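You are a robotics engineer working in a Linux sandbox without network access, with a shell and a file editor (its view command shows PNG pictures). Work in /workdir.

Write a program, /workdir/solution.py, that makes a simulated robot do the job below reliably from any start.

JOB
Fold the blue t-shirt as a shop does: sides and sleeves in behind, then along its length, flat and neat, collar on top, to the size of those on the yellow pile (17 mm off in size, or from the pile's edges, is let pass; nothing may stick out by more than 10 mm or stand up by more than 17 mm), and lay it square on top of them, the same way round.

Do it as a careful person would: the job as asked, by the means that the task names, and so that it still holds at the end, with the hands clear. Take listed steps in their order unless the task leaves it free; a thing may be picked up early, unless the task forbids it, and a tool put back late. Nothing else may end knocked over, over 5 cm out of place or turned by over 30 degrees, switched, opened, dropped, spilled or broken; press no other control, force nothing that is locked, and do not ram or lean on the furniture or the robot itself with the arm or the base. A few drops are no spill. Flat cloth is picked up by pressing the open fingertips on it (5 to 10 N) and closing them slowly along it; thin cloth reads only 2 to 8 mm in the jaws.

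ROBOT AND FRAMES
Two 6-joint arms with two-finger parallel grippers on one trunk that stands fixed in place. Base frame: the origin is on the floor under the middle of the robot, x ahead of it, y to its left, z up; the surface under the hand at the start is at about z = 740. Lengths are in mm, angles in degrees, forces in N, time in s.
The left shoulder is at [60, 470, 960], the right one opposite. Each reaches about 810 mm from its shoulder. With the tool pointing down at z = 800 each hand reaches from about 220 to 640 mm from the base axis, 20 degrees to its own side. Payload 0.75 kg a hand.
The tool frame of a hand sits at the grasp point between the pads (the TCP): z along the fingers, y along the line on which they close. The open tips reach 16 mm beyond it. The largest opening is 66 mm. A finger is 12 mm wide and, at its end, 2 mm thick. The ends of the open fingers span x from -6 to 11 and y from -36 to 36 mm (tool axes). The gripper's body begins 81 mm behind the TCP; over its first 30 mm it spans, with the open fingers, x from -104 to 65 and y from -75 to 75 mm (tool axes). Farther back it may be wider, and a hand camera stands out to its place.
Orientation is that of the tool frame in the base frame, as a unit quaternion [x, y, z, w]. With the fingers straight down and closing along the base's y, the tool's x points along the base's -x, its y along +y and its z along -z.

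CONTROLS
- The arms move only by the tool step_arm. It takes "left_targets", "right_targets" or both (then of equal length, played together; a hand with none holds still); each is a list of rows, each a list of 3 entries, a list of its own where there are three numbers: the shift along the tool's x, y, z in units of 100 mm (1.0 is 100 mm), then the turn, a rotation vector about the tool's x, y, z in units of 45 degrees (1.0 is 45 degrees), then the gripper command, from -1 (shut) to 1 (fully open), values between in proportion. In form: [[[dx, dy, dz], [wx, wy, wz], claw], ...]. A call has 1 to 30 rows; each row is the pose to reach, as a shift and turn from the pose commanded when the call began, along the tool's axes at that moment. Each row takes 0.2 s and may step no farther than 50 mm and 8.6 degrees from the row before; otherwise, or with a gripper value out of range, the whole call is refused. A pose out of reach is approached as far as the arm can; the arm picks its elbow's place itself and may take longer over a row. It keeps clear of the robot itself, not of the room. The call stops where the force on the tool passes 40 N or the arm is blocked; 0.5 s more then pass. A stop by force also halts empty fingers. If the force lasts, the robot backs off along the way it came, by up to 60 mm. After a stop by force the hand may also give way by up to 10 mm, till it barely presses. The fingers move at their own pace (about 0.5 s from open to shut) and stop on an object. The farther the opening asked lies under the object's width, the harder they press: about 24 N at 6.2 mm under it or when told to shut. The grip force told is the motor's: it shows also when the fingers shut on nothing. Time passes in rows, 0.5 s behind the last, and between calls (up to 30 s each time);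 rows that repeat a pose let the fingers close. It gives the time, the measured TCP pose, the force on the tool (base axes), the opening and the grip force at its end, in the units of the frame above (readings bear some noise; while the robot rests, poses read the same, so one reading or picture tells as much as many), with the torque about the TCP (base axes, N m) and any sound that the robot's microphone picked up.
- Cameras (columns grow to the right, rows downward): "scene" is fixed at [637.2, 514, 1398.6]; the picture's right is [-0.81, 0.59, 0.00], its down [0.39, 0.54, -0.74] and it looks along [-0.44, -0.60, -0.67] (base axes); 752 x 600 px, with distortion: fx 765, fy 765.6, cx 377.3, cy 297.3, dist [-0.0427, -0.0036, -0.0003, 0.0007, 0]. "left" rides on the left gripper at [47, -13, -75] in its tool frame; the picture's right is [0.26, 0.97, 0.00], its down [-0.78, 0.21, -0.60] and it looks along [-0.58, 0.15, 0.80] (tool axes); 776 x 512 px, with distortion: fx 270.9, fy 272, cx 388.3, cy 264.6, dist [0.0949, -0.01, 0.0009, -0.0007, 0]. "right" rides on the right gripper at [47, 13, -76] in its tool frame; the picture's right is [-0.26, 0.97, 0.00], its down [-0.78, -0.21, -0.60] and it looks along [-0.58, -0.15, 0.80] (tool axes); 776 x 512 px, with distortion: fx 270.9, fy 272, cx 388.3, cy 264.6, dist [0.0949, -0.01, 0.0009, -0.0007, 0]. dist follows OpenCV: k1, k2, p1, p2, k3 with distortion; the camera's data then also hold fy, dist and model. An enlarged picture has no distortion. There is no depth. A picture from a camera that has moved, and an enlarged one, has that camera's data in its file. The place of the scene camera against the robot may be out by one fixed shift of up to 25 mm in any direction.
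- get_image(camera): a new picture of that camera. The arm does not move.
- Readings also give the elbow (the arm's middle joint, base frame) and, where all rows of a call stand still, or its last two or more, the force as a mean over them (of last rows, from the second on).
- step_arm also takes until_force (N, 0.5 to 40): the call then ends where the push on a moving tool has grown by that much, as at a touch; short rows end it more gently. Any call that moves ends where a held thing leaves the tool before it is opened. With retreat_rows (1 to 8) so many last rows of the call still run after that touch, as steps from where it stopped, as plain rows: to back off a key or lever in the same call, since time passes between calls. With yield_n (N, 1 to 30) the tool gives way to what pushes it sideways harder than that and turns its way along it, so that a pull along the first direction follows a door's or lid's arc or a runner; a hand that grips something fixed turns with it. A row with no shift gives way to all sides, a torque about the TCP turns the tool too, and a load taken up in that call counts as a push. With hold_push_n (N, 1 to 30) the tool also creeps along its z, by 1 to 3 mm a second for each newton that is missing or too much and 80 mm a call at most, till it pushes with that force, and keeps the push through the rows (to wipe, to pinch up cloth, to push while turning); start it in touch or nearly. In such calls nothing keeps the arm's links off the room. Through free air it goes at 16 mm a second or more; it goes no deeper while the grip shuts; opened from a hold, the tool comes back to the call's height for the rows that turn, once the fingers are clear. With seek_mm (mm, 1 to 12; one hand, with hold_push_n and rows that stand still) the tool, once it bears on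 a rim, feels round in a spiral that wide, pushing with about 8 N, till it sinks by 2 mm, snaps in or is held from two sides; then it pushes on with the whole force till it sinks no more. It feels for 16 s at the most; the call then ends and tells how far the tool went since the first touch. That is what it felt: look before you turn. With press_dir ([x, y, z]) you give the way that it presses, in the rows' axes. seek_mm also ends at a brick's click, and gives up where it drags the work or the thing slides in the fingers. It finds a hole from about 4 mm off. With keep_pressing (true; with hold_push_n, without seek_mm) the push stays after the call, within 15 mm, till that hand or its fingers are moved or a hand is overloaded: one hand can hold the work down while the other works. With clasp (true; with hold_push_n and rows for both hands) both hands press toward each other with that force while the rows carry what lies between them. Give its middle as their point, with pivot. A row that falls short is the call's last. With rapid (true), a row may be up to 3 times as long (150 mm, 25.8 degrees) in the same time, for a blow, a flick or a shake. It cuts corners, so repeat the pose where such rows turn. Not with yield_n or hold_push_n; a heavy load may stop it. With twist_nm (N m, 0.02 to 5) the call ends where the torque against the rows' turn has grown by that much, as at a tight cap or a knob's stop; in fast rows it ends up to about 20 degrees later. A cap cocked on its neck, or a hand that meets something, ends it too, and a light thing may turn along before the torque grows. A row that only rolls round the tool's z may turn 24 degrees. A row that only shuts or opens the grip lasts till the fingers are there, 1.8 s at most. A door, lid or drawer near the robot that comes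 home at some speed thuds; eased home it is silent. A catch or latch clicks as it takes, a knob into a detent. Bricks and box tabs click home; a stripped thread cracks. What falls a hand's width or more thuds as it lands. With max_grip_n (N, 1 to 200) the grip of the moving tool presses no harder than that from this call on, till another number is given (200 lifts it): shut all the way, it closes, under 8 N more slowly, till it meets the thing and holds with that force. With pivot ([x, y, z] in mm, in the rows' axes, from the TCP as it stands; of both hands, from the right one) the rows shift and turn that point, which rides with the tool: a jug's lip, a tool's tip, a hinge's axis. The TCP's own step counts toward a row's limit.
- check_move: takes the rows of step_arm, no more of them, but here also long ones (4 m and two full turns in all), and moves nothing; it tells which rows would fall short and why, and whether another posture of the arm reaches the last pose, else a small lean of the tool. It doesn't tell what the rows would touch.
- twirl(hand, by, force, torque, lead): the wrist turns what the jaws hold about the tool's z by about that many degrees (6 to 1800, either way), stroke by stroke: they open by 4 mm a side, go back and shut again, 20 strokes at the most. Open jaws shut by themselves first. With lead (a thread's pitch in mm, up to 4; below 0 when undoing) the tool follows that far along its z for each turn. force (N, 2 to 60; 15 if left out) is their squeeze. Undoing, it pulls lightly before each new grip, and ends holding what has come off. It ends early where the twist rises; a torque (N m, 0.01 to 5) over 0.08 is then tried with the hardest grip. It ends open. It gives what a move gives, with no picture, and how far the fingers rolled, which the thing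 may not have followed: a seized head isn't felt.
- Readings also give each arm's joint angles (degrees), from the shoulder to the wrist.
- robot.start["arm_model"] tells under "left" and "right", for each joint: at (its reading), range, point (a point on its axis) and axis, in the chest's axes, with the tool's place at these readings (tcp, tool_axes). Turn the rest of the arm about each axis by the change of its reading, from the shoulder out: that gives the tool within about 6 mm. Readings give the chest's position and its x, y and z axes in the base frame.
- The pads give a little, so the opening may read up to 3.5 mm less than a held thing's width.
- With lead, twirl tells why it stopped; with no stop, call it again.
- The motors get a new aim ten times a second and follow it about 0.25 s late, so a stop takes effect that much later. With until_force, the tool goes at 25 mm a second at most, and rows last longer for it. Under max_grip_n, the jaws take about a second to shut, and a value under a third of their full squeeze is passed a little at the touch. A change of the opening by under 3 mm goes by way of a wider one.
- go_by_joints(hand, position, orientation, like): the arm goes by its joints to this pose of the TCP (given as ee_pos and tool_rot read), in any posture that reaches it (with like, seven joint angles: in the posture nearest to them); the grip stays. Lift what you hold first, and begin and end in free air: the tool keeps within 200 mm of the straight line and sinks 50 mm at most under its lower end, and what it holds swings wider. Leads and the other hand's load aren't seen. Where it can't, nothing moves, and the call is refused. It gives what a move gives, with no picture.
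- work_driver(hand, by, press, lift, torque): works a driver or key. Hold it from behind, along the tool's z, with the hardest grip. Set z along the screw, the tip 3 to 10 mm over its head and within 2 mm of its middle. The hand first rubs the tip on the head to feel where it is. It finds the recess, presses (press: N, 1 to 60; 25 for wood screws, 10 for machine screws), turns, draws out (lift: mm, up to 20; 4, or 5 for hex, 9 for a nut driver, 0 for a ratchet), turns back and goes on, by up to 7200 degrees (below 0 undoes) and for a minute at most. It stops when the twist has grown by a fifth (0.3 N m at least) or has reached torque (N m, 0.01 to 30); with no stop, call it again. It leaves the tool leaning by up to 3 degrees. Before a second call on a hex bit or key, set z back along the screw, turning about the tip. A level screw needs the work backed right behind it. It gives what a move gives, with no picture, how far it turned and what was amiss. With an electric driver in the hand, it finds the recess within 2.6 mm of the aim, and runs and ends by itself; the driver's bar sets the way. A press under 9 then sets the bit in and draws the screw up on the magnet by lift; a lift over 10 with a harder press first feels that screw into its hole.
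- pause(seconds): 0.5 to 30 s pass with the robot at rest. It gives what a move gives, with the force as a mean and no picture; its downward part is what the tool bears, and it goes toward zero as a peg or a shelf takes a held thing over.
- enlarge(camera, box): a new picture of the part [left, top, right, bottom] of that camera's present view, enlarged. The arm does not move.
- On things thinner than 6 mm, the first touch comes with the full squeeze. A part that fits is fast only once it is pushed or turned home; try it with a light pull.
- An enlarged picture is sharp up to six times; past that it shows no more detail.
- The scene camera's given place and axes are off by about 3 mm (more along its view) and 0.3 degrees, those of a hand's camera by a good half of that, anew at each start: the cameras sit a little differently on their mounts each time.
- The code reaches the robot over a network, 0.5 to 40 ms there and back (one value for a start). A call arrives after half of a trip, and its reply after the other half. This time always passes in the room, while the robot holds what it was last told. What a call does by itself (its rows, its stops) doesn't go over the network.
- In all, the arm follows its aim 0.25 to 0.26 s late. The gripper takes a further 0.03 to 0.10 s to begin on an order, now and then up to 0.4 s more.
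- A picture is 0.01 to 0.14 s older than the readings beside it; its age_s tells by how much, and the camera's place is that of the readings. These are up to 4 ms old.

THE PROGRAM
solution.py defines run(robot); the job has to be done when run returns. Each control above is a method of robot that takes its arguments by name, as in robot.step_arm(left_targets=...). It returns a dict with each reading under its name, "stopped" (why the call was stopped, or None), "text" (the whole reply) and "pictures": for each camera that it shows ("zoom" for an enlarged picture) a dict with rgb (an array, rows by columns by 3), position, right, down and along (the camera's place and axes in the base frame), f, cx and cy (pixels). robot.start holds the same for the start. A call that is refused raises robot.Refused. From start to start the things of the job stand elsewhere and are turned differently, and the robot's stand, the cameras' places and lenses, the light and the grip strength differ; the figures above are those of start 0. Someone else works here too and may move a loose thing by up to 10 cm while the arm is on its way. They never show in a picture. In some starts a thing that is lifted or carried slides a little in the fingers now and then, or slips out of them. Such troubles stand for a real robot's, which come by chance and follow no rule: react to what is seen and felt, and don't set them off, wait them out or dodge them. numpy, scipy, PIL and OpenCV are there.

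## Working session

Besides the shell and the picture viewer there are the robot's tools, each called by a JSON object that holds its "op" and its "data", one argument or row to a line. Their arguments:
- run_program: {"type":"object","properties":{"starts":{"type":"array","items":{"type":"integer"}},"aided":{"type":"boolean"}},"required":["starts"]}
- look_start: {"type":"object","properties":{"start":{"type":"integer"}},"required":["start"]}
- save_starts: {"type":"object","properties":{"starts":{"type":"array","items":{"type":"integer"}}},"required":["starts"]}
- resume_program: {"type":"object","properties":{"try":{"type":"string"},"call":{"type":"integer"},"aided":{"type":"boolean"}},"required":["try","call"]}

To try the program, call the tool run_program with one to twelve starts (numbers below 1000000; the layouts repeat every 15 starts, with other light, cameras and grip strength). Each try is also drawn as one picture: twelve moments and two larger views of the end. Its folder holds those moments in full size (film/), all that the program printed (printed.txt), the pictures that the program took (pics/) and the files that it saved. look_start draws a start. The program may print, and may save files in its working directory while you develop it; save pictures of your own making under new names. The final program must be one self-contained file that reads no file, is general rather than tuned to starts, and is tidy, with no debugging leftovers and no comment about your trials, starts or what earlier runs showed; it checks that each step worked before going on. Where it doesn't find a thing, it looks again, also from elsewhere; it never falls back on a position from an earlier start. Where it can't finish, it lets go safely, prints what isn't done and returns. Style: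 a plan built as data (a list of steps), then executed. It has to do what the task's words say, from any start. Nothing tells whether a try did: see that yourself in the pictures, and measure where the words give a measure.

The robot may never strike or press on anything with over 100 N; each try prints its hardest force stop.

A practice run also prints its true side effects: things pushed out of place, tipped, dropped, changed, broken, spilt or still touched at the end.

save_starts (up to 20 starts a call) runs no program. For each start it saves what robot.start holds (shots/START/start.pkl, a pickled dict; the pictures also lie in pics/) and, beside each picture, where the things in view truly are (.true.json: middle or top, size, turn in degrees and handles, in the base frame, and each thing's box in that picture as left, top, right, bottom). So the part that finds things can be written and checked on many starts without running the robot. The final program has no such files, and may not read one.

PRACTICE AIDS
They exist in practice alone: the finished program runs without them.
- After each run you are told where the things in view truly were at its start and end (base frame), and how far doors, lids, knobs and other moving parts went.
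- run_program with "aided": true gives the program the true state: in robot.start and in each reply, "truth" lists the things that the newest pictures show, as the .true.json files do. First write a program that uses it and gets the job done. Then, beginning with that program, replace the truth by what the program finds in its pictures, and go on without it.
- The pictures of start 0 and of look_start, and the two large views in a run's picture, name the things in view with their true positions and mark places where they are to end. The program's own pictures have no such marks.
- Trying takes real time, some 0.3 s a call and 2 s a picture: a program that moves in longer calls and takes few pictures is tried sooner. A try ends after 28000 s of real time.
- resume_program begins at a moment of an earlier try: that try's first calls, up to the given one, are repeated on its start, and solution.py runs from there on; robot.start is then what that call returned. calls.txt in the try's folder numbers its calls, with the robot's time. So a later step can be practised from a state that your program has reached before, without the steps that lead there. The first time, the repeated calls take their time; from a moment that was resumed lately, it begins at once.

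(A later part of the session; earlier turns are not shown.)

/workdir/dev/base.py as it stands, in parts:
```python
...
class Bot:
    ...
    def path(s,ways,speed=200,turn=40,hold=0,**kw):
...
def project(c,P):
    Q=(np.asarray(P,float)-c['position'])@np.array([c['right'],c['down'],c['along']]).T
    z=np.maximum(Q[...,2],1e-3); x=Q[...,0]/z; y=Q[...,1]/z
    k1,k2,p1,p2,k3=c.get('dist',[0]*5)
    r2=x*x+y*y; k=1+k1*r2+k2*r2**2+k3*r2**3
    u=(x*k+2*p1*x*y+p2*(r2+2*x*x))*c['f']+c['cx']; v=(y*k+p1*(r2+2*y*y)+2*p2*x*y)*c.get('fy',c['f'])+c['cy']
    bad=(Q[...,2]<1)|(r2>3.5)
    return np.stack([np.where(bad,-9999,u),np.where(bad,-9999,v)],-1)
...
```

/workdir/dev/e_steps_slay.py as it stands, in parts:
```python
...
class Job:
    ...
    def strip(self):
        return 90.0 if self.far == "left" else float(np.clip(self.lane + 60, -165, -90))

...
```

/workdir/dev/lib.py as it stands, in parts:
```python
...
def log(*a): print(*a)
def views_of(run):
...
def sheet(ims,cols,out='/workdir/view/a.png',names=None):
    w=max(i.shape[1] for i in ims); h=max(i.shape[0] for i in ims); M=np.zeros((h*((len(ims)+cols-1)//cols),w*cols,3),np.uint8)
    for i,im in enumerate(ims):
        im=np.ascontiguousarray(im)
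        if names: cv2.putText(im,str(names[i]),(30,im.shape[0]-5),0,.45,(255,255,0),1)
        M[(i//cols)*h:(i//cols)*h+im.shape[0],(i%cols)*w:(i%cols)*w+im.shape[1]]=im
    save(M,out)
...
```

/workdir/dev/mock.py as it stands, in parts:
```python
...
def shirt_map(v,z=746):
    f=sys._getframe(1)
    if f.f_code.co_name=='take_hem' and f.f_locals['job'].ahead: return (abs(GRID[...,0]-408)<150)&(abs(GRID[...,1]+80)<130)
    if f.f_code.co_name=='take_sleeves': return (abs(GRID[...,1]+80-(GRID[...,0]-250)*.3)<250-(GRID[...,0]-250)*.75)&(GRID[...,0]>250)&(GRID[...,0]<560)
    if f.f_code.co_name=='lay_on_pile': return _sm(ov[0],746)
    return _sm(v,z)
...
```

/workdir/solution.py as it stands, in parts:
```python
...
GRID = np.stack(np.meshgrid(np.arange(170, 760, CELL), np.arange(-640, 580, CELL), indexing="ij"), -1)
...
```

```bash
cd /workdir; grep -n "def peek" -A22 src/*.py | head -50; cat dev/lib.py; grep -v "^  look" runs/114_start101/log.txt | cut -c1-240 | tail -70
```

```text
src/b_arms.py:188:def peek(arms, tag):  #dbg
src/b_arms.py-189-    R = arms.robot.get_image(camera='scene').get('truth') or []  #dbg
src/b_arms.py-190-    log('peek', tag, [fingertips(arms, h).round() for h in HANDS], *[[t.get(k) for k in ('own_corners', 'neck', 'top_z')] for t in R if t['name'].startswith('blue')], [(t['centre'][:2], t['yaw']) for t in R if 'yellow' in t['name'] and t['centre'][2] > 760])  #dbg
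import sys,os,glob,json,re,numpy as np,cv2,runpy
from PIL import Image
sys.path.insert(0,'/workdir/dev')
from util import load,save
_c=os.getcwd(); os.chdir('/tmp')
exec(''.join(open(f).read() for f in sorted(glob.glob('/workdir/src/*.py'))))
os.chdir(_c)
def log(*a): print(*a)
def views_of(run):
    "views of a try, from its log"
    L=[(m.group(1),int(m.group(2)),json.loads(m.group(3))) for m in re.finditer(r'look (\w+) (\d+) (.*)',open(run+'/log.txt').read())]
    fs=sorted(f for f in glob.glob(run+'/pics/*.png') if re.search(r'\d_(left|right).png',f))[-len(L):]
    V=[]
    for f,(h,n,(q,z)) in zip(fs,L):
        assert h in f,(f,h)
        v=View(load(f),h,np.array(q),np.array(z)); v.n=n; v.f=f; V.append(v)
    return V
def top(v,z=742,xr=(170,720),yr=(-450,450),s=1.5,dim=True):
    xs=np.arange(xr[1],xr[0],-s); ys=np.arange(yr[1],yr[0],-s)
    P=np.stack(list(np.meshgrid(xs,ys,indexing='ij'))+[np.full((len(xs),len(ys)),z)],-1)
    c,r,ok=v.project(P); im=cv2.remap(v.rgb,np.float32(c),np.float32(r),cv2.INTER_LINEAR)
    if dim: im[~ok]=im[~ok]//2
    for x in range(200,800,100): cv2.line(im,(0,int((xr[1]-x)/s)),(8,int((xr[1]-x)/s)),(0,255,0)); cv2.putText(im,str(x),(9,int((xr[1]-x)/s)+4),0,.35,(0,255,0))
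    for y in range(-600,700,100): cv2.line(im,(int((yr[1]-y)/s),0),(int((yr[1]-y)/s),8),(0,255,0)); cv2.putText(im,str(y),(int((yr[1]-y)/s)-10,18),0,.35,(0,255,0))
    return im
def raw(v,k=.5): return cv2.resize(v.rgb[::-1,::-1],None,fx=k,fy=k,interpolation=cv2.INTER_AREA)
def sheet(ims,cols,out='/workdir/view/a.png',names=None):
    w=max(i.shape[1] for i in ims); h=max(i.shape[0] for i in ims); M=np.zeros((h*((len(ims)+cols-1)//cols),w*cols,3),np.uint8)
    for i,im in enumerate(ims):
        im=np.ascontiguousarray(im)
        if names: cv2.putText(im,str(names[i]),(30,im.shape[0]-5),0,.45,(255,255,0),1)
        M[(i//cols)*h:(i//cols)*h+im.shape[0],(i%cols)*w:(i%cols)*w+im.shape[1]]=im
    save(M,out)
def mosaic(vs,z=750,s=1.5,size=(335,420),yc=None,x1=700):
    if yc is None:
        try: yc=GRID[shirt_map(vs,z)][:,1].mean()
        except Setback: yc=0
    xs=x1-s*np.arange(size[0]); ys=yc+s*size[1]/2-s*np.arange(size[1])
    Pn=np.stack(list(np.meshgrid(xs,ys,indexing='ij'))+[np.full(size,z)],-1); T=np.zeros(size+(3,)); W=np.zeros(size)
    for v in vs:
        c,r,ok=v.project(Pn); d=np.linalg.norm(Pn-v.position,axis=-1); w=ok*((v.position[2]-z)/d)**30/d**2
        T+=w[...,None]*cv2.remap(v.rgb,np.float32(c),np.float32(r),cv2.INTER_CUBIC); W+=w
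    im=np.uint8(T/np.maximum(W,1e-300)[...,None])
    for x in range(200,800,50): cv2.line(im,(0,int((x1-x)/s)),(6,int((x1-x)/s)),(0,255,0)); x%100 or cv2.putText(im,str(x),(7,int((x1-x)/s)+4),0,.35,(0,120,0))
    for y in range(-600,700,50): cv2.line(im,(int((ys[0]-y)/s),0),(int((ys[0]-y)/s),6),(0,255,0)); y%100 or cv2.putText(im,str(y),(int((ys[0]-y)/s)-10,16),0,.35,(0,120,0))
    return im
  t=292.5 r=922 #208 r [ 470. -223. 1230.] err [  3.8   6.3 -17.1] rot 2 w 2.9 F [0.0, 0.5, -3.4] q [31.  4. 61. -0. 75.  0.]
  t=294.0 r=930 #209 r [ 470. -223. 1250.] err [ 0.8  3.1 -8.9] rot 1 w 65.8 F [-5.1, -2.5, -5.1] q [31.  6. 54. -0. 80.  0.]
  t=297.2 r=942 #210 l [ 420.   20. 1390.] err [ 13.  -12.  -31.9] rot 4 w 2.3 F [2.3, -0.8, -3.1] q [-51.  13.  43.  -0.  38.   0.]
  t=297.2 r=942 #210 r [ 400. -290. 1020.] err [ 0.5  2.  -8. ] rot 1 w 65.8 F [2.4, 3.1, -0.3] q [ 28. -20. 146.   0. -15.   0.]
  t=299.1 r=948 #211 r [ 348. -101.  939.] err [-0.9 -5.  -6.6] rot 2 w 65.8 F [-0.7, -3.2, 1.9] q [ 52.  14. 138.   0. -51.   0.]
  truth {'own_corners': [[466.0, -89.0, 1102.0], [430.0, -45.0, 926.0], [460.0, 12.0, 945.0], [412.0, 31.0, 1336.0]], 'neck': [485.0, -52.0, 1188.0], 'lies_open': 0.1, 'top_z': 1385.0}
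  t=301.1 r=955 #213 r [ 452. -256.  997.] err [ -2.7  -0.1 -14.9] rot 1 w 65.8 F [0.6, 1.4, -2.9] q [  6.   8. 126. -77. -61.  45.]
  truth {'own_corners': [[462.0, -86.0, 1102.0], [432.0, -34.0, 926.0], [462.0, 17.0, 946.0], [411.0, 31.0, 1337.0]], 'neck': [484.0, -51.0, 1189.0], 'lies_open': 0.1, 'top_z': 1386.0}
tip [430.4 -21.3 927.9]
  t=303.1 r=962 #215 r [ 343. -128.  964.] err [  0.2  -0.4 -10.1] rot 2 w 65.8 F [2.0, 2.8, -3.6] q [ 50.   5. 142.   0. -48.   0.]
  truth {'own_corners': [[456.0, -87.0, 1103.0], [428.0, -35.0, 927.0], [463.0, 16.0, 947.0], [411.0, 31.0, 1338.0]], 'neck': [481.0, -54.0, 1191.0], 'lies_open': 0.1, 'top_z': 1387.0}
tip [434.4 -21.3 927.9]
  t=305.4 r=971 #217 r [438. -16. 959.] err [ -3.6  -2.5 -11.1] rot 1 w 65.8 F [-3.4, -3.2, 2.4] q [ 50.  25. 110.  -1. -35.   0.]
  t=307.5 r=987 #218 r [438. -16. 959.] err [ -2.7  -2.7 -11.4] rot 1 w 0.9 F [-1.4, -3.1, 1.8] q [ 50.  25. 110.  -1. -35.   0.]
span 413.3
  t=310.2 r=1020 #219 l [ 470.  122. 1230.] err [  4.1  -8.  -17.9] rot 2 w 2.3 F [6.0, -6.3, 3.9] q [-40.  12.  52.  -0.  69.   0.]
  t=310.2 r=1020 #219 r [ 470. -242. 1230.] err [  4.7   4.6 -19.7] rot 2 w 0.9 F [0.2, 1.1, -2.4] q [29.  2. 64. -0. 75.  0.]
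  t=311.7 r=1036 #220 l [ 470.  122. 1250.] err [ -0.   -2.  -11.4] rot 2 w 66.1 F [-5.1, 5.5, -6.3] q [-40.  15.  43.  -0.  75.   0.]
  t=313.6 r=1055 #221 r [ 420.  -20. 1390.] err [ 57.3 -86.4 -91.3] rot 24 w 0.0 F [5.8, 3.9, 4.4] q [51. 13. 43.  0. 38.  0.]
  t=313.6 r=1055 #221 l [ 400.  290. 1020.] err [ 82.8 -97.8  91.7] rot 14 w 66.1 F [-3.3, 1.7, -0.3] q [-28. -20. 146.   0. -15.   0.]
STOP stopped in row 7 (right hand): the held thing left the tool; the commanded pose is now the measured one ['stopped in row 7 (right hand): the held thing left the tool; the commanded pose is now the measured one']
SETBACK a move was stopped
peek setback [array([ 494.,  184., 1100.]), array([ 490.,  -95., 1284.])] [[[446.0, -249.0, 766.0], [374.0, -37.0, 753.0], [391.0, -168.0, 741.0], [559.0, -213.0, 741.0]], [448.0, -226.0, 743.0], 816.0] [([447.0, 204.0], -89.0)]
  t=316.3 r=1062 #225 l [ 483.  192. 1112.] err [ 0.3 -0.7 -5.2] rot 1 w 66.1 F [0.7, -0.8, 1.4] q [-33.  -4. 102.  -1.  24.   1.]
  t=317.8 r=1063 #226 r [ 477. -106. 1298.] err [ 2.7  0.9 -7.7] rot 0 w 65.8 F [-0.6, -2.2, -1.1] q [41. 10. 52. -0. 54. -0.]
  t=320.5 r=1064 #227 l [ 330.  300. 1100.] err [ -0.  -2. -12.] rot 3 w 66.1 F [-0.3, 0.0, -2.2] q [-32.  -7.  91.   0.  97. -32.]
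  t=323.7 r=1066 #228 r [ 330. -300. 1100.] err [ 2.8  3.6 -6.1] rot 2 w 65.8 F [4.3, 2.6, 1.8] q [32. -7. 91.  0. 97. 32.]
===== make_room call 228 t 323.7
  t=325.4 r=1067 #229 l [ 370.  139. 1080.] err [ 0.3  1.4 -7.9] rot 2 w 66.1 F [-5.7, 5.7, -3.1] q [-47.  20.  59.   0. 101. -47.]
  truth {'own_corners': [[446.0, -249.0, 766.0], [374.0, -37.0, 753.0], [391.0, -168.0, 741.0], [559.0, -213.0, 741.0]], 'neck': [448.0, -226.0, 743.0], 'lies_open': 0.2, 'top_z': 816.0}
  t=326.9 r=1069 #231 l [ 370.  244. 1080.] err [ 1.8 -4.3 -9.8] rot 2 w 66.1 F [4.7, -4.5, 1.0] q [-36.   5.  80.   0.  95. -36.]
  truth {'own_corners': [[446.0, -249.0, 766.0], [374.0, -37.0, 753.0], [391.0, -168.0, 741.0], [559.0, -213.0, 741.0]], 'neck': [448.0, -226.0, 743.0], 'lies_open': 0.2, 'top_z': 816.0}
pile (array([446., 207.]), 0.0, array([226., 188.]))
peek pile [array([ 371.,  240., 1054.]), array([ 332., -297., 1078.])] [[[446.0, -249.0, 766.0], [374.0, -37.0, 753.0], [391.0, -168.0, 741.0], [559.0, -213.0, 741.0]], [448.0, -226.0, 743.0], 816.0] [([447.0, 204.0], -89.0)]
lane -120.0 -22.0
===== pick_up call 233 t 326.9
  t=328.7 r=1072 #234 l [ 385.  130. 1180.] err [ 1.9  0.5 -9.7] rot 2 w 66.1 F [-4.5, 4.5, -5.5] q [-48.  13.  51.   5.  94. -28.]
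  t=328.7 r=1072 #234 r [ 385. -290. 1180.] err [-0.1  0.6 -7.3] rot 1 w 65.8 F [-3.6, -2.7, -4.0] q [ 30.   0.  67.  -2. 103.   9.]
  truth {'own_corners': [[446.0, -249.0, 766.0], [374.0, -37.0, 753.0], [391.0, -168.0, 741.0], [559.0, -213.0, 741.0]], 'neck': [448.0, -226.0, 743.0], 'lies_open': 0.2, 'top_z': 816.0}
  truth {'own_corners': [[446.0, -249.0, 766.0], [374.0, -37.0, 753.0], [391.0, -168.0, 741.0], [559.0, -213.0, 741.0]], 'neck': [448.0, -226.0, 743.0], 'lies_open': 0.2, 'top_z': 816.0}
  t=330.3 r=1075 #237 l [ 290.  130. 1180.] err [  6.8  -3.  -12.6] rot 2 w 66.1 F [4.8, -5.6, 5.0] q [-56.  11.  53.  -0. 109. -36.]
  t=330.3 r=1075 #237 r [ 290. -290. 1180.] err [ 6.7  1.1 -5.7] rot 1 w 65.8 F [3.7, 2.4, 3.3] q [ 38.  -9.  76.   0. 112.  18.]
  truth {'own_corners': [[446.0, -249.0, 766.0], [374.0, -37.0, 753.0], [391.0, -168.0, 741.0], [559.0, -213.0, 741.0]], 'neck': [448.0, -226.0, 743.0], 'lies_open': 0.2, 'top_z': 816.0}
  truth {'own_corners': [[446.0, -249.0, 766.0], [374.0, -37.0, 753.0], [391.0, -168.0, 741.0], [559.0, -213.0, 741.0]], 'neck': [448.0, -226.0, 743.0], 'lies_open': 0.2, 'top_z': 816.0}
  t=332.2 r=1078 #240 r [ 330. -300. 1100.] err [-0.9  0.1 -1.8] rot 1 w 65.8 F [0.3, 1.2, 1.7] q [32. -7. 91.  0. 97. 32.]
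  t=335.9 r=1080 #241 l [372. -16. 831.] err [-4.9  4.6 -9.2] rot 2 w 66.1 F [-2.5, 3.6, 0.1] q [-54.  50.  55. -12.  70.  68.]
  t=336.8 r=1081 #242 l [372. -16. 796.] err [-2.9  0.8 -5.3] rot 1 w 66.1 F [0.1, -2.0, 1.1] q [-54.  53.  57. -12.  65.  69.]
  t=338.1 r=1082 #243 l [375. -17. 816.] err [ -9.    8.3 -25.9] rot 3 w 40.0 F [-0.1, 0.1, -2.9] q [-53.  52.  55. -12.  68.  68.]
  t=339.6 r=1085 #244 l [375. -17. 765.] err [-4.2  1.1 -2.5] rot 1 w 39.7 F [-5.5, 5.9, 7.6] q [-53.  57.  56. -12.  63.  70.]
  t=340.3 r=1088 #245 l [375. -17. 761.] err [-3.7 -0.4  0.7] rot 1 w 39.7 F [-5.0, 6.8, 10.3] q [-53.  57.  56. -12.  62.  70.]
pinch miss {'left': array([-0.7, -1.3,  6.1])}
  t=347.0 r=1111 #246 l [375. -17. 761.] err [-0.3 -1.4  0.3] rot 0 w 3.2 F [-0.7, -0.2, 8.9] q [-53.  57.  56. -12.  62.  70.]
  t=350.3 r=1125 #247 l [ 407.  -39. 1080.] err [  5.6   1.1 -32.8] rot 4 w 2.9 F [0.1, 0.7, -3.9] q [-56.  29.  53.   0.  60.   0.]
===== take_diagonal call 247 t 350.3
  t=354.3 r=1136 #248 l [ 420.   20. 1390.] err [  5.2 -16.5 -29. ] rot 4 w 2.9 F [-0.8, -0.1, -2.9] q [-51.  13.  43.  -0.  38.   0.]
  t=354.3 r=1136 #248 r [ 400. -290. 1020.] err [-1.3  1.5 -8.6] rot 1 w 65.8 F [3.2, 3.1, -1.2] q [ 28. -20. 146.   0. -15.   0.]
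  t=356.3 r=1142 #249 r [ 341. -106.  939.] err [-1.2 -4.8 -8.4] rot 2 w 65.8 F [-1.0, -3.3, 1.8] q [ 52.  13. 140.   0. -52.   0.]
  truth {'own_corners': [[385.0, -2.0, 1104.0], [442.0, -14.0, 1363.0], [413.0, 52.0, 1018.0], [483.0, -61.0, 886.0]], 'neck': [407.0, -2.0, 925.0], 'lies_open': 0.1, 'top_z': 1369.0}
  t=358.3 r=1148 #251 r [ 445. -261.  951.] err [-3.7  0.5 -6.1] rot 1 w 65.8 F [-4.6, -0.5, 1.5] q [  6.  14. 130. -73. -63.  35.]
  truth {'own_corners': [[384.0, -6.0, 1105.0], [442.0, -14.0, 1364.0], [408.0, 49.0, 1019.0], [485.0, -61.0, 887.0]], 'neck': [406.0, -6.0, 926.0], 'lies_open': 0.1, 'top_z': 1370.0}
tip [494.8 -42.  886.1]
  t=360.3 r=1154 #253 r [ 397. -139.  922.] err [-0.8  0.3 -1.7] rot 1 w 65.8 F [0.5, -0.7, 2.1] q [ 45.  17. 137.   0. -55.   0.]
  truth {'own_corners': [[383.0, -8.0, 1106.0], [442.0, -14.0, 1365.0], [405.0, 48.0, 1020.0], [488.0, -56.0, 888.0]], 'neck': [405.0, -6.0, 927.0], 'lies_open': 0.1, 'top_z': 1370.0}
tip [494.8 -42.  886.1]
  t=362.5 r=1161 #255 r [500. -38. 909.] err [ -4.3  -3.1 -12.1] rot 1 w 65.8 F [-3.6, -3.2, 2.2] q [ 44.  35. 104.  -0. -39.   0.]
  t=364.1 r=1165 #256 r [500. -38. 909.] err [ -3.9  -2.4 -11.8] rot 1 w 2.3 F [-2.3, -2.2, 1.6] q [ 44.  35. 104.  -0. -39.   0.]
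span 472.6
  t=367.0 r=1176 #257 l [ 470.  151. 1230.] err [  3.6  -7.9 -16.6] rot 2 w 2.9 F [4.5, -4.9, 4.2] q [-38.  11.  51.  -0.  75.   0.]
  t=367.0 r=1176 #257 r [ 470. -271. 1230.] err [  2.7   4.4 -18.9] rot 2 w 2.3 F [0.1, 0.8, -2.3] q [26. -1. 67.  0. 74.  0.]
===== lay_by_diagonal call 257 t 367.0
```

```bash
cd /workdir; for r in 92 93 94 100 104; do echo == $r; grep -E "^(peek (flat|laid|done)|flat|done|half)" runs/114_start$r/log.txt | sed 's/\[array[^]]*\]), array[^]]*\])\]//' | awk '/^flat/{a=$0} /^peek flat/{b=$0} /^half/{print a; print b; print} /^done|^peek done/{print}' | cut -c1-230 | head -5; done
cat > /tmp/v.py <<'E'
import sys; sys.path.insert(0,'/workdir/dev')
from lib import *
ims,N=[],[]
for r in (100,104,94):
    run=f'/workdir/runs/114_start{r}'
    V=views_of(run); k=0; L=open(run+'/log.txt').read().splitlines()
    for i,l in enumerate(L):
        if l.startswith('  look'): k+=1
        if l.startswith('done'):
            for v in V[k-2:k]:
                c=GRID[shirt_map(V[k-2:k],797)].mean(0)
                cc,rr,ok=v.project(np.array([[c[0],c[1],797.]]))
                x,y=int(cc[0]),int(rr[0]); im=v.rgb[max(0,y-115):y+115,max(0,x-125):x+125]
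                ims.append(cv2.resize(im[::-1,::-1],None,fx=1.8,fy=1.8,interpolation=cv2.INTER_CUBIC)); N.append(r)
            break
sheet([np.uint8(255*(i/255.)**.7) for i in ims],3,names=N)
E
python3 /tmp/v.py
```

```text
== 92
flat 199.0 [430. 206.] collar -51.9 1068.0 left [62, 60, 60, 56, 53, 50, 48, 50] right [-96, -102, -110, -118, -125, -130, -138, -142]
peek flat  [[[214.0, 5.0, 751.0], [214.0, -18.0, 742.0], [538.0, -125.0, 746.0], [551.0, -14.0, 741.0]], [623.0, -38.0, 742.0], 767.0] [([404.0, 275.0], -88.0)]
half 42.5 -5.4
done [ -5.3 -11.2] [232.1 207.9] far,left,near,right [-7.1 -3.1  4.8 20.7] widths [164, 174, 182, 192, 204, 156]
peek done  [[[489.0, 214.0, 794.0], [474.0, 112.0, 791.0], [468.0, 112.0, 794.0], [461.0, 201.0, 796.0]], [508.0, 181.0, 783.0], 823.0] [([399.0, 183.0], -92.0)]
== 93
flat 201.0 [436. 176.] collar -17.9 1180.0 left [66, 66, 65, 64, 64, 64, 66, 70] right [-94, -98, -96, -96, -98, -100, -102, -104]
peek flat  [[[205.0, 12.0, 742.0], [232.0, -37.0, 750.0], [551.0, -55.0, 741.0], [548.0, 10.0, 741.0]], [629.0, -11.0, 742.0], 772.0] [([403.0, 286.0], -90.0)]
half 42.6 -0.7
done [5. 2.] [234. 206.] far,left,near,right [ 2.4 11.  -4.   5. ] widths [154, 174, 184, 196, 202, 146]
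peek done  [[[501.0, 263.0, 793.0], [489.0, 134.0, 783.0], [482.0, 126.0, 793.0], [459.0, 184.0, 789.0]], [518.0, 190.0, 782.0], 826.0] [([405.0, 173.0], -90.0)]
== 94
flat 201.0 [436. 190.] collar -7.9 1064.0 left [64, 66, 70, 72, 76, 78, 84, 88] right [-90, -94, -94, -96, -98, -98, -97, -96]
peek flat  [[[220.0, -2.0, 742.0], [211.0, -15.0, 743.0], [532.0, -54.0, 741.0], [576.0, 56.0, 741.0]], [627.0, -6.0, 742.0], 770.0] []
half 40.2 1.2
done [4.7 0.4] [233.3 218.6] far,left,near,right [ 5.6 14.4 -3.2 12.4] widths [175, 186, 196, 203, 214, 166]
peek done  [[[491.0, 263.0, 790.0], [475.0, 151.0, 786.0], [434.0, 191.0, 803.0], [467.0, 228.0, 793.0]], [506.0, 192.0, 782.0], 824.0] [([394.0, 202.0], -93.0)]
== 100
flat 183.0 [444. 200.] collar -35.9 1140.0 left [50, 58, 62, 66, 66, 70, 76, 82] right [-112, -107, -104, -100, -96, -92, -88, -84]
peek flat  [[[189.0, -7.0, 745.0], [219.0, -60.0, 742.0], [548.0, -26.0, 741.0], [522.0, 36.0, 742.0]], [612.0, 2.0, 744.0], 774.0] [([388.0, 210.0], -88.0)]
half 47.4 4.5
done [7.4 4.8] [237.6 227.9] far,left,near,right [ 7.  24.3 -3.2 14.2] widths [180, 192, 206, 218, 224, 180]
peek done  [[[489.0, 276.0, 789.0], [477.0, 99.0, 782.0], [474.0, 187.0, 786.0], [429.0, 209.0, 787.0]], [502.0, 218.0, 782.0], 817.0] [([388.0, 190.0], -91.0)]
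== 104
flat 201.0 [436. 188.] collar 14.0 1340.0 left [86, 86, 84, 82, 76, 72, 70, 68] right [-75, -78, -82, -86, -88, -91, -94, -96]
peek flat  [[[203.0, 43.0, 741.0], [216.0, -1.0, 742.0], [545.0, -12.0, 744.0], [536.0, 20.0, 751.0]], [628.0, -13.0, 742.0], 769.0] [([429.0, 345.0], -98.0)]
half 48.3 -3.6
done [ 0. -6.] [236. 218.] far,left,near,right [ 0.  7.  4. 19.] widths [164, 176, 192, 204, 212, 188]
peek done  [[[482.0, 266.0, 790.0], [472.0, 107.0, 791.0], [447.0, 179.0, 787.0], [425.0, 208.0, 796.0]], [498.0, 193.0, 783.0], 813.0] [([394.0, 191.0], -91.0)]
```

View /workdir/view/a.png

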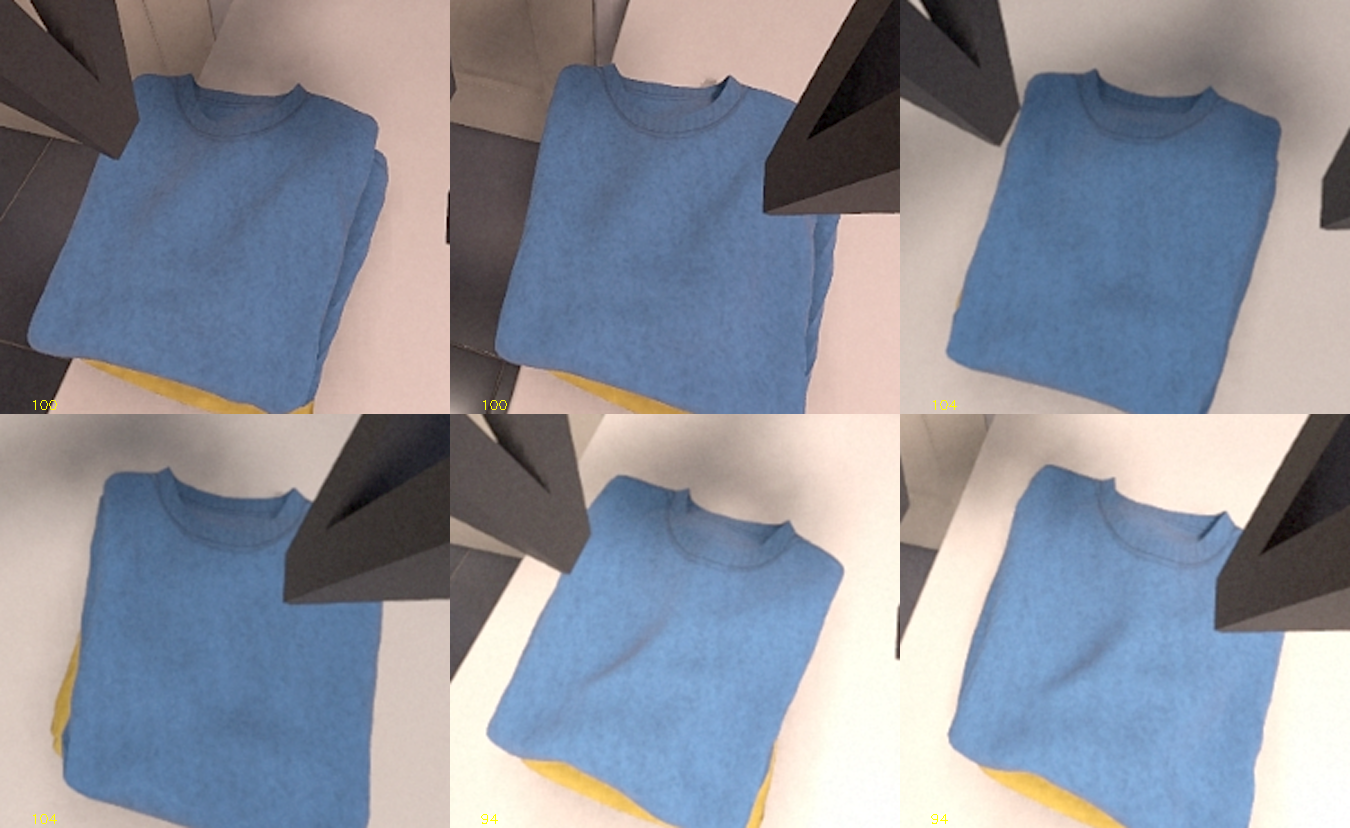

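```bash
cd /workdir; ls -d runs/10[5-9]* runs/11[0-3]*; for r in runs/107_start75 runs/108* runs/109* runs/11[0-3]*; do echo == $r; grep -E "^(peek (flat|laid|done|hang)|flat|done|half|widths)" $r/log.txt | sed 's/\[array[^]]*\]), array[^]]*\])\]//' | tail -7 | cut -c1-220; done; grep -E "^widths" runs/114*/log.txt | awk -F: '{a[$1]=a[$1] " " $2} END{for(k in a) print k,a[k]}' | sed 's/widths//g'
```

```text
runs/105_start45
runs/105_start47
runs/105_start48
runs/105_start50
runs/105_start56
runs/105_start58
runs/106_start60
runs/106_start62
runs/106_start63
runs/106_start65
runs/106_start71
runs/106_start73
runs/107_start75
runs/107_start77
runs/107_start81
runs/107_start85
runs/107_start86
runs/107_start88
runs/108_start75
runs/109_start75
runs/110_start75
runs/111_start75
runs/112_start75
runs/113_start75
== runs/107_start75
flat 197.0 [446. 194.] collar -19.9 1336.0 left [87, 88, 90, 90, 88, 90, 92, 98] right [-92, -88, -86, -82, -80, -78, -74, -70]
widths [7.1, 7.7]
half 54.9 1.9
peek laid  [[[476.0, 278.0, 789.0], [470.0, 135.0, 793.0], [424.0, 212.0, 788.0], [433.0, 206.0, 797.0]], [486.0, 191.0, 783.0], 830.0] [([384.0, 204.0], -91.0)]
widths [6.9, 7.4]
done [ 1. -3.] [220. 216.] far,left,near,right [-7.  9. -5. 15.] widths [174, 186, 194, 202, 208]
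peek done  [[[477.0, 278.0, 789.0], [470.0, 135.0, 792.0], [425.0, 212.0, 787.0], [434.0, 206.0, 797.0]], [487.0, 191.0, 783.0], 814.0] [([384.0, 204.0], -91.0)]
== runs/108_start75
half 38.9 1.9
peek laid  [[[472.0, 305.0, 786.0], [468.0, 143.0, 790.0], [405.0, 259.0, 787.0], [419.0, 197.0, 795.0]], [483.0, 201.0, 783.0], 830.0] [([384.0, 204.0], -91.0)]
widths [6.9, 6.7]
done [2. 8.] [222. 202.] far,left,near,right [-5. 13. -7. -1.] widths [164, 182, 188, 192, 196]
peek done  [[[472.0, 305.0, 784.0], [469.0, 143.0, 789.0], [406.0, 259.0, 787.0], [419.0, 197.0, 794.0]], [485.0, 201.0, 783.0], 820.0] [([384.0, 204.0], -91.0)]
done [-3. -3.] [220. 200.] far,left,near,right [-11.   1.  -3.   7.] widths [164, 182, 190, 188, 196]
peek done  [[[475.0, 294.0, 788.0], [463.0, 127.0, 789.0], [407.0, 247.0, 787.0], [417.0, 185.0, 794.0]], [484.0, 184.0, 783.0], 820.0] [([382.0, 195.0], -93.0)]
== runs/109_start75
widths [4.8, 6.4]
half 38.9 1.9
peek laid  [[[487.0, 280.0, 786.0], [468.0, 168.0, 794.0], [418.0, 240.0, 786.0], [424.0, 198.0, 794.0]], [486.0, 197.0, 784.0], 825.0] [([384.0, 204.0], -91.0)]
widths [4.6, 6.2]
done [1. 8.] [228. 194.] far,left,near,right [-3.  9. -3. -5.] widths [150, 160, 174, 186, 190]
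peek done  [[[487.0, 280.0, 786.0], [469.0, 168.0, 793.0], [419.0, 240.0, 786.0], [425.0, 199.0, 794.0]], [487.0, 197.0, 783.0], 820.0] [([384.0, 204.0], -91.0)]
== runs/110_start75
half 46.9 1.9
peek laid  [[[353.0, 346.0, 742.0], [434.0, 298.0, 784.0], [348.0, 298.0, 787.0], [366.0, 303.0, 795.0]], [411.0, 325.0, 757.0], 886.0] [([384.0, 204.0], -91.0)]
widths [5.0, 6.7]
done [-43.  63.] [248. 200.] far,left,near,right [-35.  67.  51. -57.] widths [40, 132, 188, 172, 96, 54]
peek done  [[[366.0, 344.0, 741.0], [434.0, 299.0, 784.0], [348.0, 298.0, 784.0], [365.0, 305.0, 791.0]], [415.0, 322.0, 750.0], 834.0] [([384.0, 204.0], -91.0)]
done [-103.   67.] [184. 196.] far,left,near,right [-127.   69.   81.  -67.] widths [142, 172, 168, 76]
peek done  [[[314.0, 346.0, 746.0], [347.0, 290.0, 783.0], [267.0, 299.0, 784.0], [277.0, 304.0, 793.0]], [325.0, 308.0, 755.0], 824.0] [([311.0, 193.0], -106.0)]
== runs/111_start75
half 46.9 1.9
peek laid  [[[451.0, 337.0, 742.0], [510.0, 275.0, 759.0], [454.0, 304.0, 783.0], [454.0, 295.0, 794.0]], [498.0, 309.0, 757.0], 852.0] [([381.0, 208.0], -90.0)]
widths [7.8, 5.0]
done [13. 61.] [232. 184.] far,left,near,right [ 13.7  55.  -13.  -63. ] widths [52, 100, 162, 178, 138, 50]
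peek done  [[[451.0, 337.0, 742.0], [503.0, 263.0, 757.0], [449.0, 295.0, 784.0], [452.0, 285.0, 793.0]], [503.0, 300.0, 758.0], 830.0] [([374.0, 199.0], -91.0)]
done [-68.  60.] [266. 190.] far,left,near,right [-51.  59.  85. -61.] widths [58, 118, 166, 174, 156, 88]
peek done  [[[367.0, 332.0, 742.0], [422.0, 261.0, 767.0], [361.0, 294.0, 778.0], [362.0, 286.0, 791.0]], [406.0, 298.0, 755.0], 823.0] [([294.0, 196.0], -100.0)]
== runs/112_start75
widths [6.2, 6.0]
half 44.9 1.9
peek laid  [[[464.0, 300.0, 796.0], [474.0, 164.0, 789.0], [406.0, 232.0, 788.0], [430.0, 187.0, 802.0]], [484.0, 191.0, 783.0], 828.0] [([384.0, 204.0], -91.0)]
widths [6.2, 6.0]
done [-3.  4.] [220. 202.] far,left,near,right [-11.    9.   -1.    1.9] widths [170, 178, 186, 192, 196]
peek done  [[[466.0, 297.0, 794.0], [472.0, 161.0, 789.0], [406.0, 231.0, 788.0], [428.0, 186.0, 801.0]], [482.0, 188.0, 783.0], 816.0] [([384.0, 204.0], -91.0)]
== runs/113_start75
widths [6.4, 5.9]
half 44.9 1.9
peek laid  [[[484.0, 291.0, 787.0], [487.0, 150.0, 789.0], [421.0, 231.0, 786.0], [434.0, 205.0, 795.0]], [494.0, 194.0, 783.0], 819.0] [([384.0, 204.0], -91.0)]
widths [6.4, 4.9]
done [3. 8.] [228. 194.] far,left,near,right [-1. 11. -3. -5.] widths [170, 176, 184, 188, 190]
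peek done  [[[484.0, 291.0, 787.0], [486.0, 150.0, 790.0], [420.0, 230.0, 786.0], [425.0, 206.0, 795.0]], [484.0, 196.0, 789.0], 815.0] [([384.0, 204.0], -91.0)]
runs/114_start104/log.txt   [5.7, 5.8]  [5.5, 6.1]  [3.1, 2.9]  [2.7, 3.1]  [5.0, 5.4]  [4.8, 4.6]
runs/114_start94/log.txt   [6.8, 6.4]  [6.2, 5.9]  [6.8, 2.3]  [6.6, 4.0]  [6.2, 3.9]
runs/114_start101/log.txt   [2.9, 2.6]  [1.7, 3.8]  [1.7, 2.9]
runs/114_start93/log.txt   [3.6, 2.4]  [1.9, 2.9]  [3.1, 3.1]  [6.7, 3.1]  [6.2, 2.9]
runs/114_start100/log.txt   [3.8, 5.5]  [2.6, 2.4]  [1.9, 2.9]  [6.0, 6.0]  [6.5, 3.6]  [5.0, 3.1]
runs/114_start92/log.txt   [4.4, 3.3]  [2.2, 2.2]  [3.0, 3.3]  [6.3, 8.1]  [5.9, 4.8]
```

```bash
cd /workdir; cat > /tmp/t.py <<'E'
import re,glob,sys,numpy as np
for r in sorted(glob.glob('runs/10[5-7]_*')+glob.glob('runs/114_*')):
    step=None; out=[]
    for l in open(r+'/log.txt'):
        if l.startswith('====='): step=l.split()[1]
        m=re.match(r'peek (flat|done|up) .*?(\[\[\[.*?\]\], \[.*?\], [\d.]+\])',l)
        if m:
            try: c,n,z=eval(m.group(2))
            except Exception: continue
            c=np.array(c); 
            if m.group(1)=='up': continue
            out.append(f"{step[6:]}: H {c[0,1]-c[1,1]:.0f} S {c[3,1]-n[1]:.0f},{c[2,1]-n[1]:.0f} x{n[0]-c[3,0]:.0f},{n[0]-c[2,0]:.0f} z{z:.0f}")
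        if l.startswith('done'): out.append(l[l.index('widths')+7:].strip())
        if l.startswith('half'): out.append(l.strip())
    if any('packet' in o for o in out): print(r[5:], ' | '.join(out[-6:]) if 'done' else '')
E
python3 /tmp/t.py
```

```text
105_start58 flat: H 304 S 202,-151 x109,116 z770 | right: H 154 S 213,-69 x112,79 z767 | strip: H 26 S 26,-88 x64,73 z766 | half 45.4 -5.0 | [138, 150, 160, 174, 184] | packet: H 63 S 32,-93 x47,56 z824
106_start63 flat: H 320 S 179,-175 x82,109 z775 | right: H 197 S 189,-32 x91,73 z771 | strip: H 112 S 27,-47 x71,75 z772 | half 61.0 1.5 | [174, 182, 192, 200, 202] | packet: H 101 S 28,-21 x52,44 z819
106_start65 flat: H 321 S 137,-159 x70,98 z791 | right: H 208 S 143,-53 x70,97 z786 | strip: H 125 S 47,-69 x92,99 z766 | half 56.5 2.0 | [194, 194, 200, 220, 204] | packet: H 173 S -18,-39 x66,64 z821
106_start73 flat: H 321 S 99,-197 x50,104 z769 | right: H 241 S 109,-32 x48,95 z767 | strip: H 135 S 28,-42 x68,105 z769 | half 51.8 1.3 | [162, 166, 166, 170, 178] | packet: H 104 S 41,-17 x48,86 z823
107_start75 flat: H 315 S 165,-151 x91,111 z771 | right: H 191 S 164,-25 x100,84 z769 | strip: H 78 S 17,-33 x84,87 z768 | half 54.9 1.9 | [174, 186, 194, 202, 208] | packet: H 143 S 15,21 x53,62 z814
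107_start81 flat: H 319 S 165,-180 x70,61 z783 | right: H 203 S 176,-26 x72,81 z774 | strip: H 115 S 66,-28 x67,88 z771 | half 61.0 0.7 | [184, 192, 202, 216, 224] | packet: H 173 S 27,-40 x54,67 z823
107_start88 flat: H 292 S 172,-145 x49,63 z766 | right: H 189 S 173,-15 x54,83 z769 | strip: H 126 S 47,-26 x72,88 z772 | half 53.0 -2.1 | [154, 172, 188, 196, 190, 172] | packet: H 118 S 30,1 x54,68 z824
114_start100 flat: H 308 S 93,-248 x76,57 z773 | right: H 169 S 92,-27 x80,60 z769 | strip: H 53 S 34,-28 x90,64 z774 | half 47.4 4.5 | [180, 192, 206, 218, 224, 180] | packet: H 177 S -9,-31 x73,28 z817
114_start104 flat: H 294 S 188,-135 x92,79 z768 | right: H 164 S 195,11 x98,81 z769 | strip: H 44 S 33,1 x92,83 z769 | half 48.3 -3.6 | [164, 176, 192, 204, 212, 188] | packet: H 159 S 15,-14 x73,51 z813
114_start92 flat: H 316 S 226,-154 x75,65 z766 | right: H 173 S 232,-76 x74,85 z765 | strip: H 23 S 24,-87 x72,85 z767 | half 42.5 -5.4 | [164, 174, 182, 192, 204, 156] | packet: H 102 S 20,-69 x47,40 z823
114_start93 flat: H 320 S 208,-147 x68,101 z767 | right: H 171 S 212,-31 x78,73 z770 | strip: H 49 S 21,-44 x81,78 z772 | half 42.6 -0.7 | [154, 174, 184, 196, 202, 146] | packet: H 129 S -6,-64 x59,36 z826
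114_start94 flat: H 309 S 190,-167 x89,111 z773 | right: H 164 S 194,-48 x93,93 z769 | strip: H 13 S 62,-48 x51,95 z770 | half 40.2 1.2 | [175, 186, 196, 203, 214, 166] | packet: H 112 S 36,-1 x39,72 z824
```

```bash
cd /workdir; cat > /tmp/t.py <<'E'
import re,glob,sys,numpy as np
for r in sorted(glob.glob('runs/09[5-9]_*')+glob.glob('runs/1*_*')):
    try: L=open(r+'/log.txt').read().splitlines()
    except Exception: continue
    w=None; ws=''; half=None; H=None
    for i,l in enumerate(L):
        m=re.match(r'flat .*left (\[.*?\]) right (\[.*?\])',l)
        if m: w=np.array(eval(m.group(1)))-np.array(eval(m.group(2)))
        if l.startswith('half'): half=float(l.split()[1]); ws0=ws
        if l.startswith('widths'): ws=l[7:]
        if l.startswith('done') and half:
            m=re.match(r'peek done .*?(\[\[\[.*?\]\], \[.*?\], [\d.]+\])',L[i+1]); z=eval(m.group(1))[2] if m else 0
            hh=eval(m.group(1))[0] if m else None
            print(r[5:], 'strip',w if w is not None else '', 'half',half,'inset',None if w is None else round(w[3:5].mean()/2-half),ws0,ws,'->',l[l.index('widths')+7:], re.search(r'\] (\[.*?\]) far',l).group(1),'z',z,'H',hh and round(hh[0][1]-hh[1][1])); half=None
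E
python3 /tmp/t.py; for r in 105_start58 106_start73 107_start75; do echo == $r; sed -n '/^def lay_on_pile/,/^def check_packet/p' runs/$r/solution.py | grep -v dbg; done
```

```text
105_start58 strip [133 144 148 150 152 152 164 165] half 45.4 inset 30 [6.8, 7.5] [6.5, 7.5] -> [138, 150, 160, 174, 184] [228.1 191. ] z 824.0 H 63
106_start63 strip [190 182 185 182 179 174 174 169] half 61.0 inset 29 [6.4, 4.8] [6.4, 4.5] -> [174, 182, 192, 200, 202] [228. 206.] z 819.0 H 101
106_start65 strip [173 170 170 173 174 173 178 175] half 56.5 inset 30 [7.0, 6.1] [7.0, 4.8] -> [194, 194, 200, 220, 204] [230. 226.] z 821.0 H 173
106_start73 strip [172 165 168 166 160 160 154 149] half 51.8 inset 30 [6.8, 7.2] [6.4, 7.2] -> [162, 166, 166, 170, 178] [224.8 181.4] z 823.0 H 104
107_start75 strip [179 176 176 172 168 168 166 168] half 54.9 inset 30 [7.1, 7.7] [6.9, 7.4] -> [174, 186, 194, 202, 208] [220. 216.] z 814.0 H 143
107_start81 strip [195 192 186 184 178 176 180 174] half 61.0 inset 30 [6.9, 4.2] [6.9, 4.2] -> [184, 192, 202, 216, 224] [230. 228.] z 823.0 H 173
107_start88 strip [174 166 164 166 166 161 159 153] half 53.0 inset 30 [7.6, 7.3] [7.3, 7.2] -> [154, 172, 188, 196, 190, 172] [236.  203.9] z 824.0 H 118
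108_start75 strip  half 38.9 inset None [6.9, 6.7] [6.9, 6.7] -> [164, 182, 188, 192, 196] [222. 202.] z 820.0 H 162
109_start75 strip  half 38.9 inset None [4.8, 6.4] [4.6, 6.2] -> [150, 160, 174, 186, 190] [228. 194.] z 820.0 H 112
110_start75 strip  half 46.9 inset None [5.5, 6.9] [5.0, 6.7] -> [40, 132, 188, 172, 96, 54] [248. 200.] z 834.0 H 45
111_start75 strip  half 46.9 inset None [8.7, 5.5] [7.8, 5.0] -> [52, 100, 162, 178, 138, 50] [232. 184.] z 830.0 H 74
112_start75 strip  half 44.9 inset None [6.2, 6.0] [6.2, 6.0] -> [170, 178, 186, 192, 196] [220. 202.] z 816.0 H 136
113_start75 strip  half 44.9 inset None [6.4, 5.9] [6.4, 4.9] -> [170, 176, 184, 188, 190] [228. 194.] z 815.0 H 141
114_start100 strip [162 165 166 166 162 162 164 166] half 47.4 inset 35 [6.5, 3.6] [5.0, 3.1] -> [180, 192, 206, 218, 224, 180] [237.6 227.9] z 817.0 H 177
114_start104 strip [161 164 166 168 164 163 164 164] half 48.3 inset 35 [5.0, 5.4] [4.8, 4.6] -> [164, 176, 192, 204, 212, 188] [236. 218.] z 813.0 H 159
114_start92 strip [158 162 170 174 178 180 186 192] half 42.5 inset 46 [6.3, 8.1] [5.9, 4.8] -> [164, 174, 182, 192, 204, 156] [232.1 207.9] z 823.0 H 102
114_start93 strip [160 164 161 160 162 164 168 174] half 42.6 inset 38 [6.7, 3.1] [6.2, 2.9] -> [154, 174, 184, 196, 202, 146] [234. 206.] z 826.0 H 129
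114_start94 strip [154 160 164 168 174 176 181 184] half 40.2 inset 45 [6.6, 4.0] [6.2, 3.9] -> [175, 186, 196, 203, 214, 166] [233.3 218.6] z 824.0 H 112
== 105_start58
def lay_on_pile(job):
    """Raise the strip where the fold is to be, take it behind the pile and draw it over the far edge."""
    arms, pile, strip = job.arms, job.pile, job.shirt
    strip.straighten((40, 80), (300, 360))
    along = strip.size[0] - P['L1']
    line, half = strip.middle(along - 20, along + 20), strip.width(along - 20, along + 20) / 2 - 30
    pinch_both(arms, {hand: (at(strip.point(along, line + SIDE[hand] * half), TABLE),
                             sideways(hand, strip.ahead, 80, lean), 64) for hand, lean in (("left", 24), ("right", 32))})

    def station(middle, ahead, height):
        middle = np.minimum(middle, (farthest("right", middle[1] - half, 788), np.inf))
        spots = {hand: at(middle + SIDE[hand] * (half + 2) * heading(ahead + 90), TABLE + height) for hand in HANDS}
        yaws = {hand: max(70, SIDE[hand] * (ahead - bearing(hand, spots[hand]))) for hand in HANDS}
        return {hand: carrying(hand, spots[hand], sideways(hand, ahead, yaws[hand], 32), 590) for hand in HANDS}

    def over(beyond, height):
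        return arms.trued(station(far_edge + beyond * pile.axes[0], pile.ahead, height))

    start, far_edge = strip.point(along, line), pile.centre + PACKET[0] / 2 * pile.axes[0]
    on = max(110, far_edge[0] + 62 - start[0])
    arms.trace([station(start + part * on * strip.axes[0], strip.ahead, height)
                for part, height in ((0.2, 60), (0.6, 125), (1, 180))], 100)
    check_hold(arms)
    halfway = np.array([far_edge[0] + 55, (start[1] + far_edge[1]) / 2])
    arms.trace([arms.trued(station(halfway, pile.ahead, 180)), over(28, 180)], 100)
    check_hold(arms)
    arms.trace([over(-20, 170), over(-60, 155), over(-120, 122), over(-160, 95)], 100)
    arms.trace([over(-185, 72), over(P['end'], 62)], 70)
    let_go(arms, HANDS, 50)
    job.topped = True
    arms.swing({hand: rest_pose(hand) for hand in HANDS})


def check_packet(job):
== 106_start73
def lay_on_pile(job):
    """Raise the strip where the fold is to be, take it behind the pile and draw it over the far edge."""
    arms, pile, strip = job.arms, job.pile, job.shirt
    strip.straighten((40, 80), (300, 360))
    along = strip.size[0] - P['L1']
    line, half = strip.middle(along - 20, along + 20), strip.width(along - 20, along + 20) / 2 - 30
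    pinch_both(arms, {hand: (at(strip.point(along, line + SIDE[hand] * half), TABLE),
                             sideways(hand, strip.ahead, 80, lean), 64) for hand, lean in (("left", 24), ("right", 32))})

    def station(middle, ahead, height):
        middle = np.minimum(middle, (farthest("right", middle[1] - half, 788), np.inf))
        spots = {hand: at(middle + SIDE[hand] * (half + 2) * heading(ahead + 90), TABLE + height) for hand in HANDS}
        yaws = {hand: max(70, SIDE[hand] * (ahead - bearing(hand, spots[hand]))) for hand in HANDS}
        return {hand: carrying(hand, spots[hand], sideways(hand, ahead, yaws[hand], 32), 590) for hand in HANDS}

    def over(beyond, height):
        return arms.trued(station(far_edge + beyond * pile.axes[0], pile.ahead, height))

    start, far_edge = strip.point(along, line), pile.centre + PACKET[0] / 2 * pile.axes[0]
    on = max(110, far_edge[0] + 62 - start[0])
    arms.trace([station(start + part * on * strip.axes[0], strip.ahead, height)
                for part, height in ((0.2, 60), (0.6, 125), (1, 180))], 100)
    check_hold(arms)
    halfway = np.array([far_edge[0] + 55, (start[1] + far_edge[1]) / 2])
    arms.trace([arms.trued(station(halfway, pile.ahead, 180)), over(28, 180)], 100)
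    check_hold(arms)
    arms.trace([over(-20, 170), over(-60, 155), over(-120, 122), over(-160, 95)], 100)
    arms.trace([over(-185, 72), over(P['end'], 62)], 70)
    let_go(arms, HANDS, 50)
    job.topped = True
    arms.swing({hand: rest_pose(hand) for hand in HANDS})


def check_packet(job):
== 107_start75
def lay_on_pile(job):
    """Raise the strip where the fold is to be, take it behind the pile and draw it over the far edge."""
    arms, pile, strip = job.arms, job.pile, job.shirt
    strip.straighten((40, 80), (300, 360))
    along = strip.size[0] - P['L1']
    seen = GRID[shirt_map(view_pile(arms, strip.point(along, strip.middle(40, 360))), TABLE + 10)] @ strip.axes.T
    across = seen[np.abs(seen[:, 0] - strip.near - along) < 40, 1]
    if len(across) < 1000:
        raise Setback("the shirt has been moved")
    line, half = across.mean(), strip.width(along - 20, along + 20) / 2 - 30
    pinch_both(arms, {hand: (at(strip.point(along, line + SIDE[hand] * half), TABLE),
                             sideways(hand, strip.ahead, 80, lean), 64) for hand, lean in (("left", 24), ("right", 32))})

    def station(middle, ahead, height):
        middle = np.minimum(middle, (farthest("right", middle[1] - half, 788), np.inf))
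        spots = {hand: at(middle + SIDE[hand] * (half + 2) * heading(ahead + 90), TABLE + height) for hand in HANDS}
        yaws = {hand: max(70, SIDE[hand] * (ahead - bearing(hand, spots[hand]))) for hand in HANDS}
        return {hand: carrying(hand, spots[hand], sideways(hand, ahead, yaws[hand], 32), 590) for hand in HANDS}

    def over(beyond, height):
        return arms.trued(station(far_edge + beyond * pile.axes[0], pile.ahead, height))

    start, far_edge = strip.point(along, line), pile.centre + PACKET[0] / 2 * pile.axes[0]
    on = max(110, far_edge[0] + 62 - start[0])
    arms.trace([station(start + part * on * strip.axes[0], strip.ahead, height)
                for part, height in ((0.2, 65), (0.6, 140), (0.95, 205), (1, P['hh']))], 100)
    check_hold(arms)
    halfway = np.array([far_edge[0] + 55, (start[1] + far_edge[1]) / 2])
    arms.trace([arms.trued(station(halfway, pile.ahead, P['hh'])), over(34, P['hh'])], 100, rest=4)
    check_hold(arms)
    arms.trace([over(18, 200), over(-20, 172), over(-60, 155), over(-120, 122), over(-160, 95)], 100)
    arms.trace([over(-185, 72), over(P['end'], 62)], 70)
    let_go(arms, HANDS, 50)
    job.topped = True
    arms.swing({hand: rest_pose(hand) for hand in HANDS})


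def check_packet(job):
```

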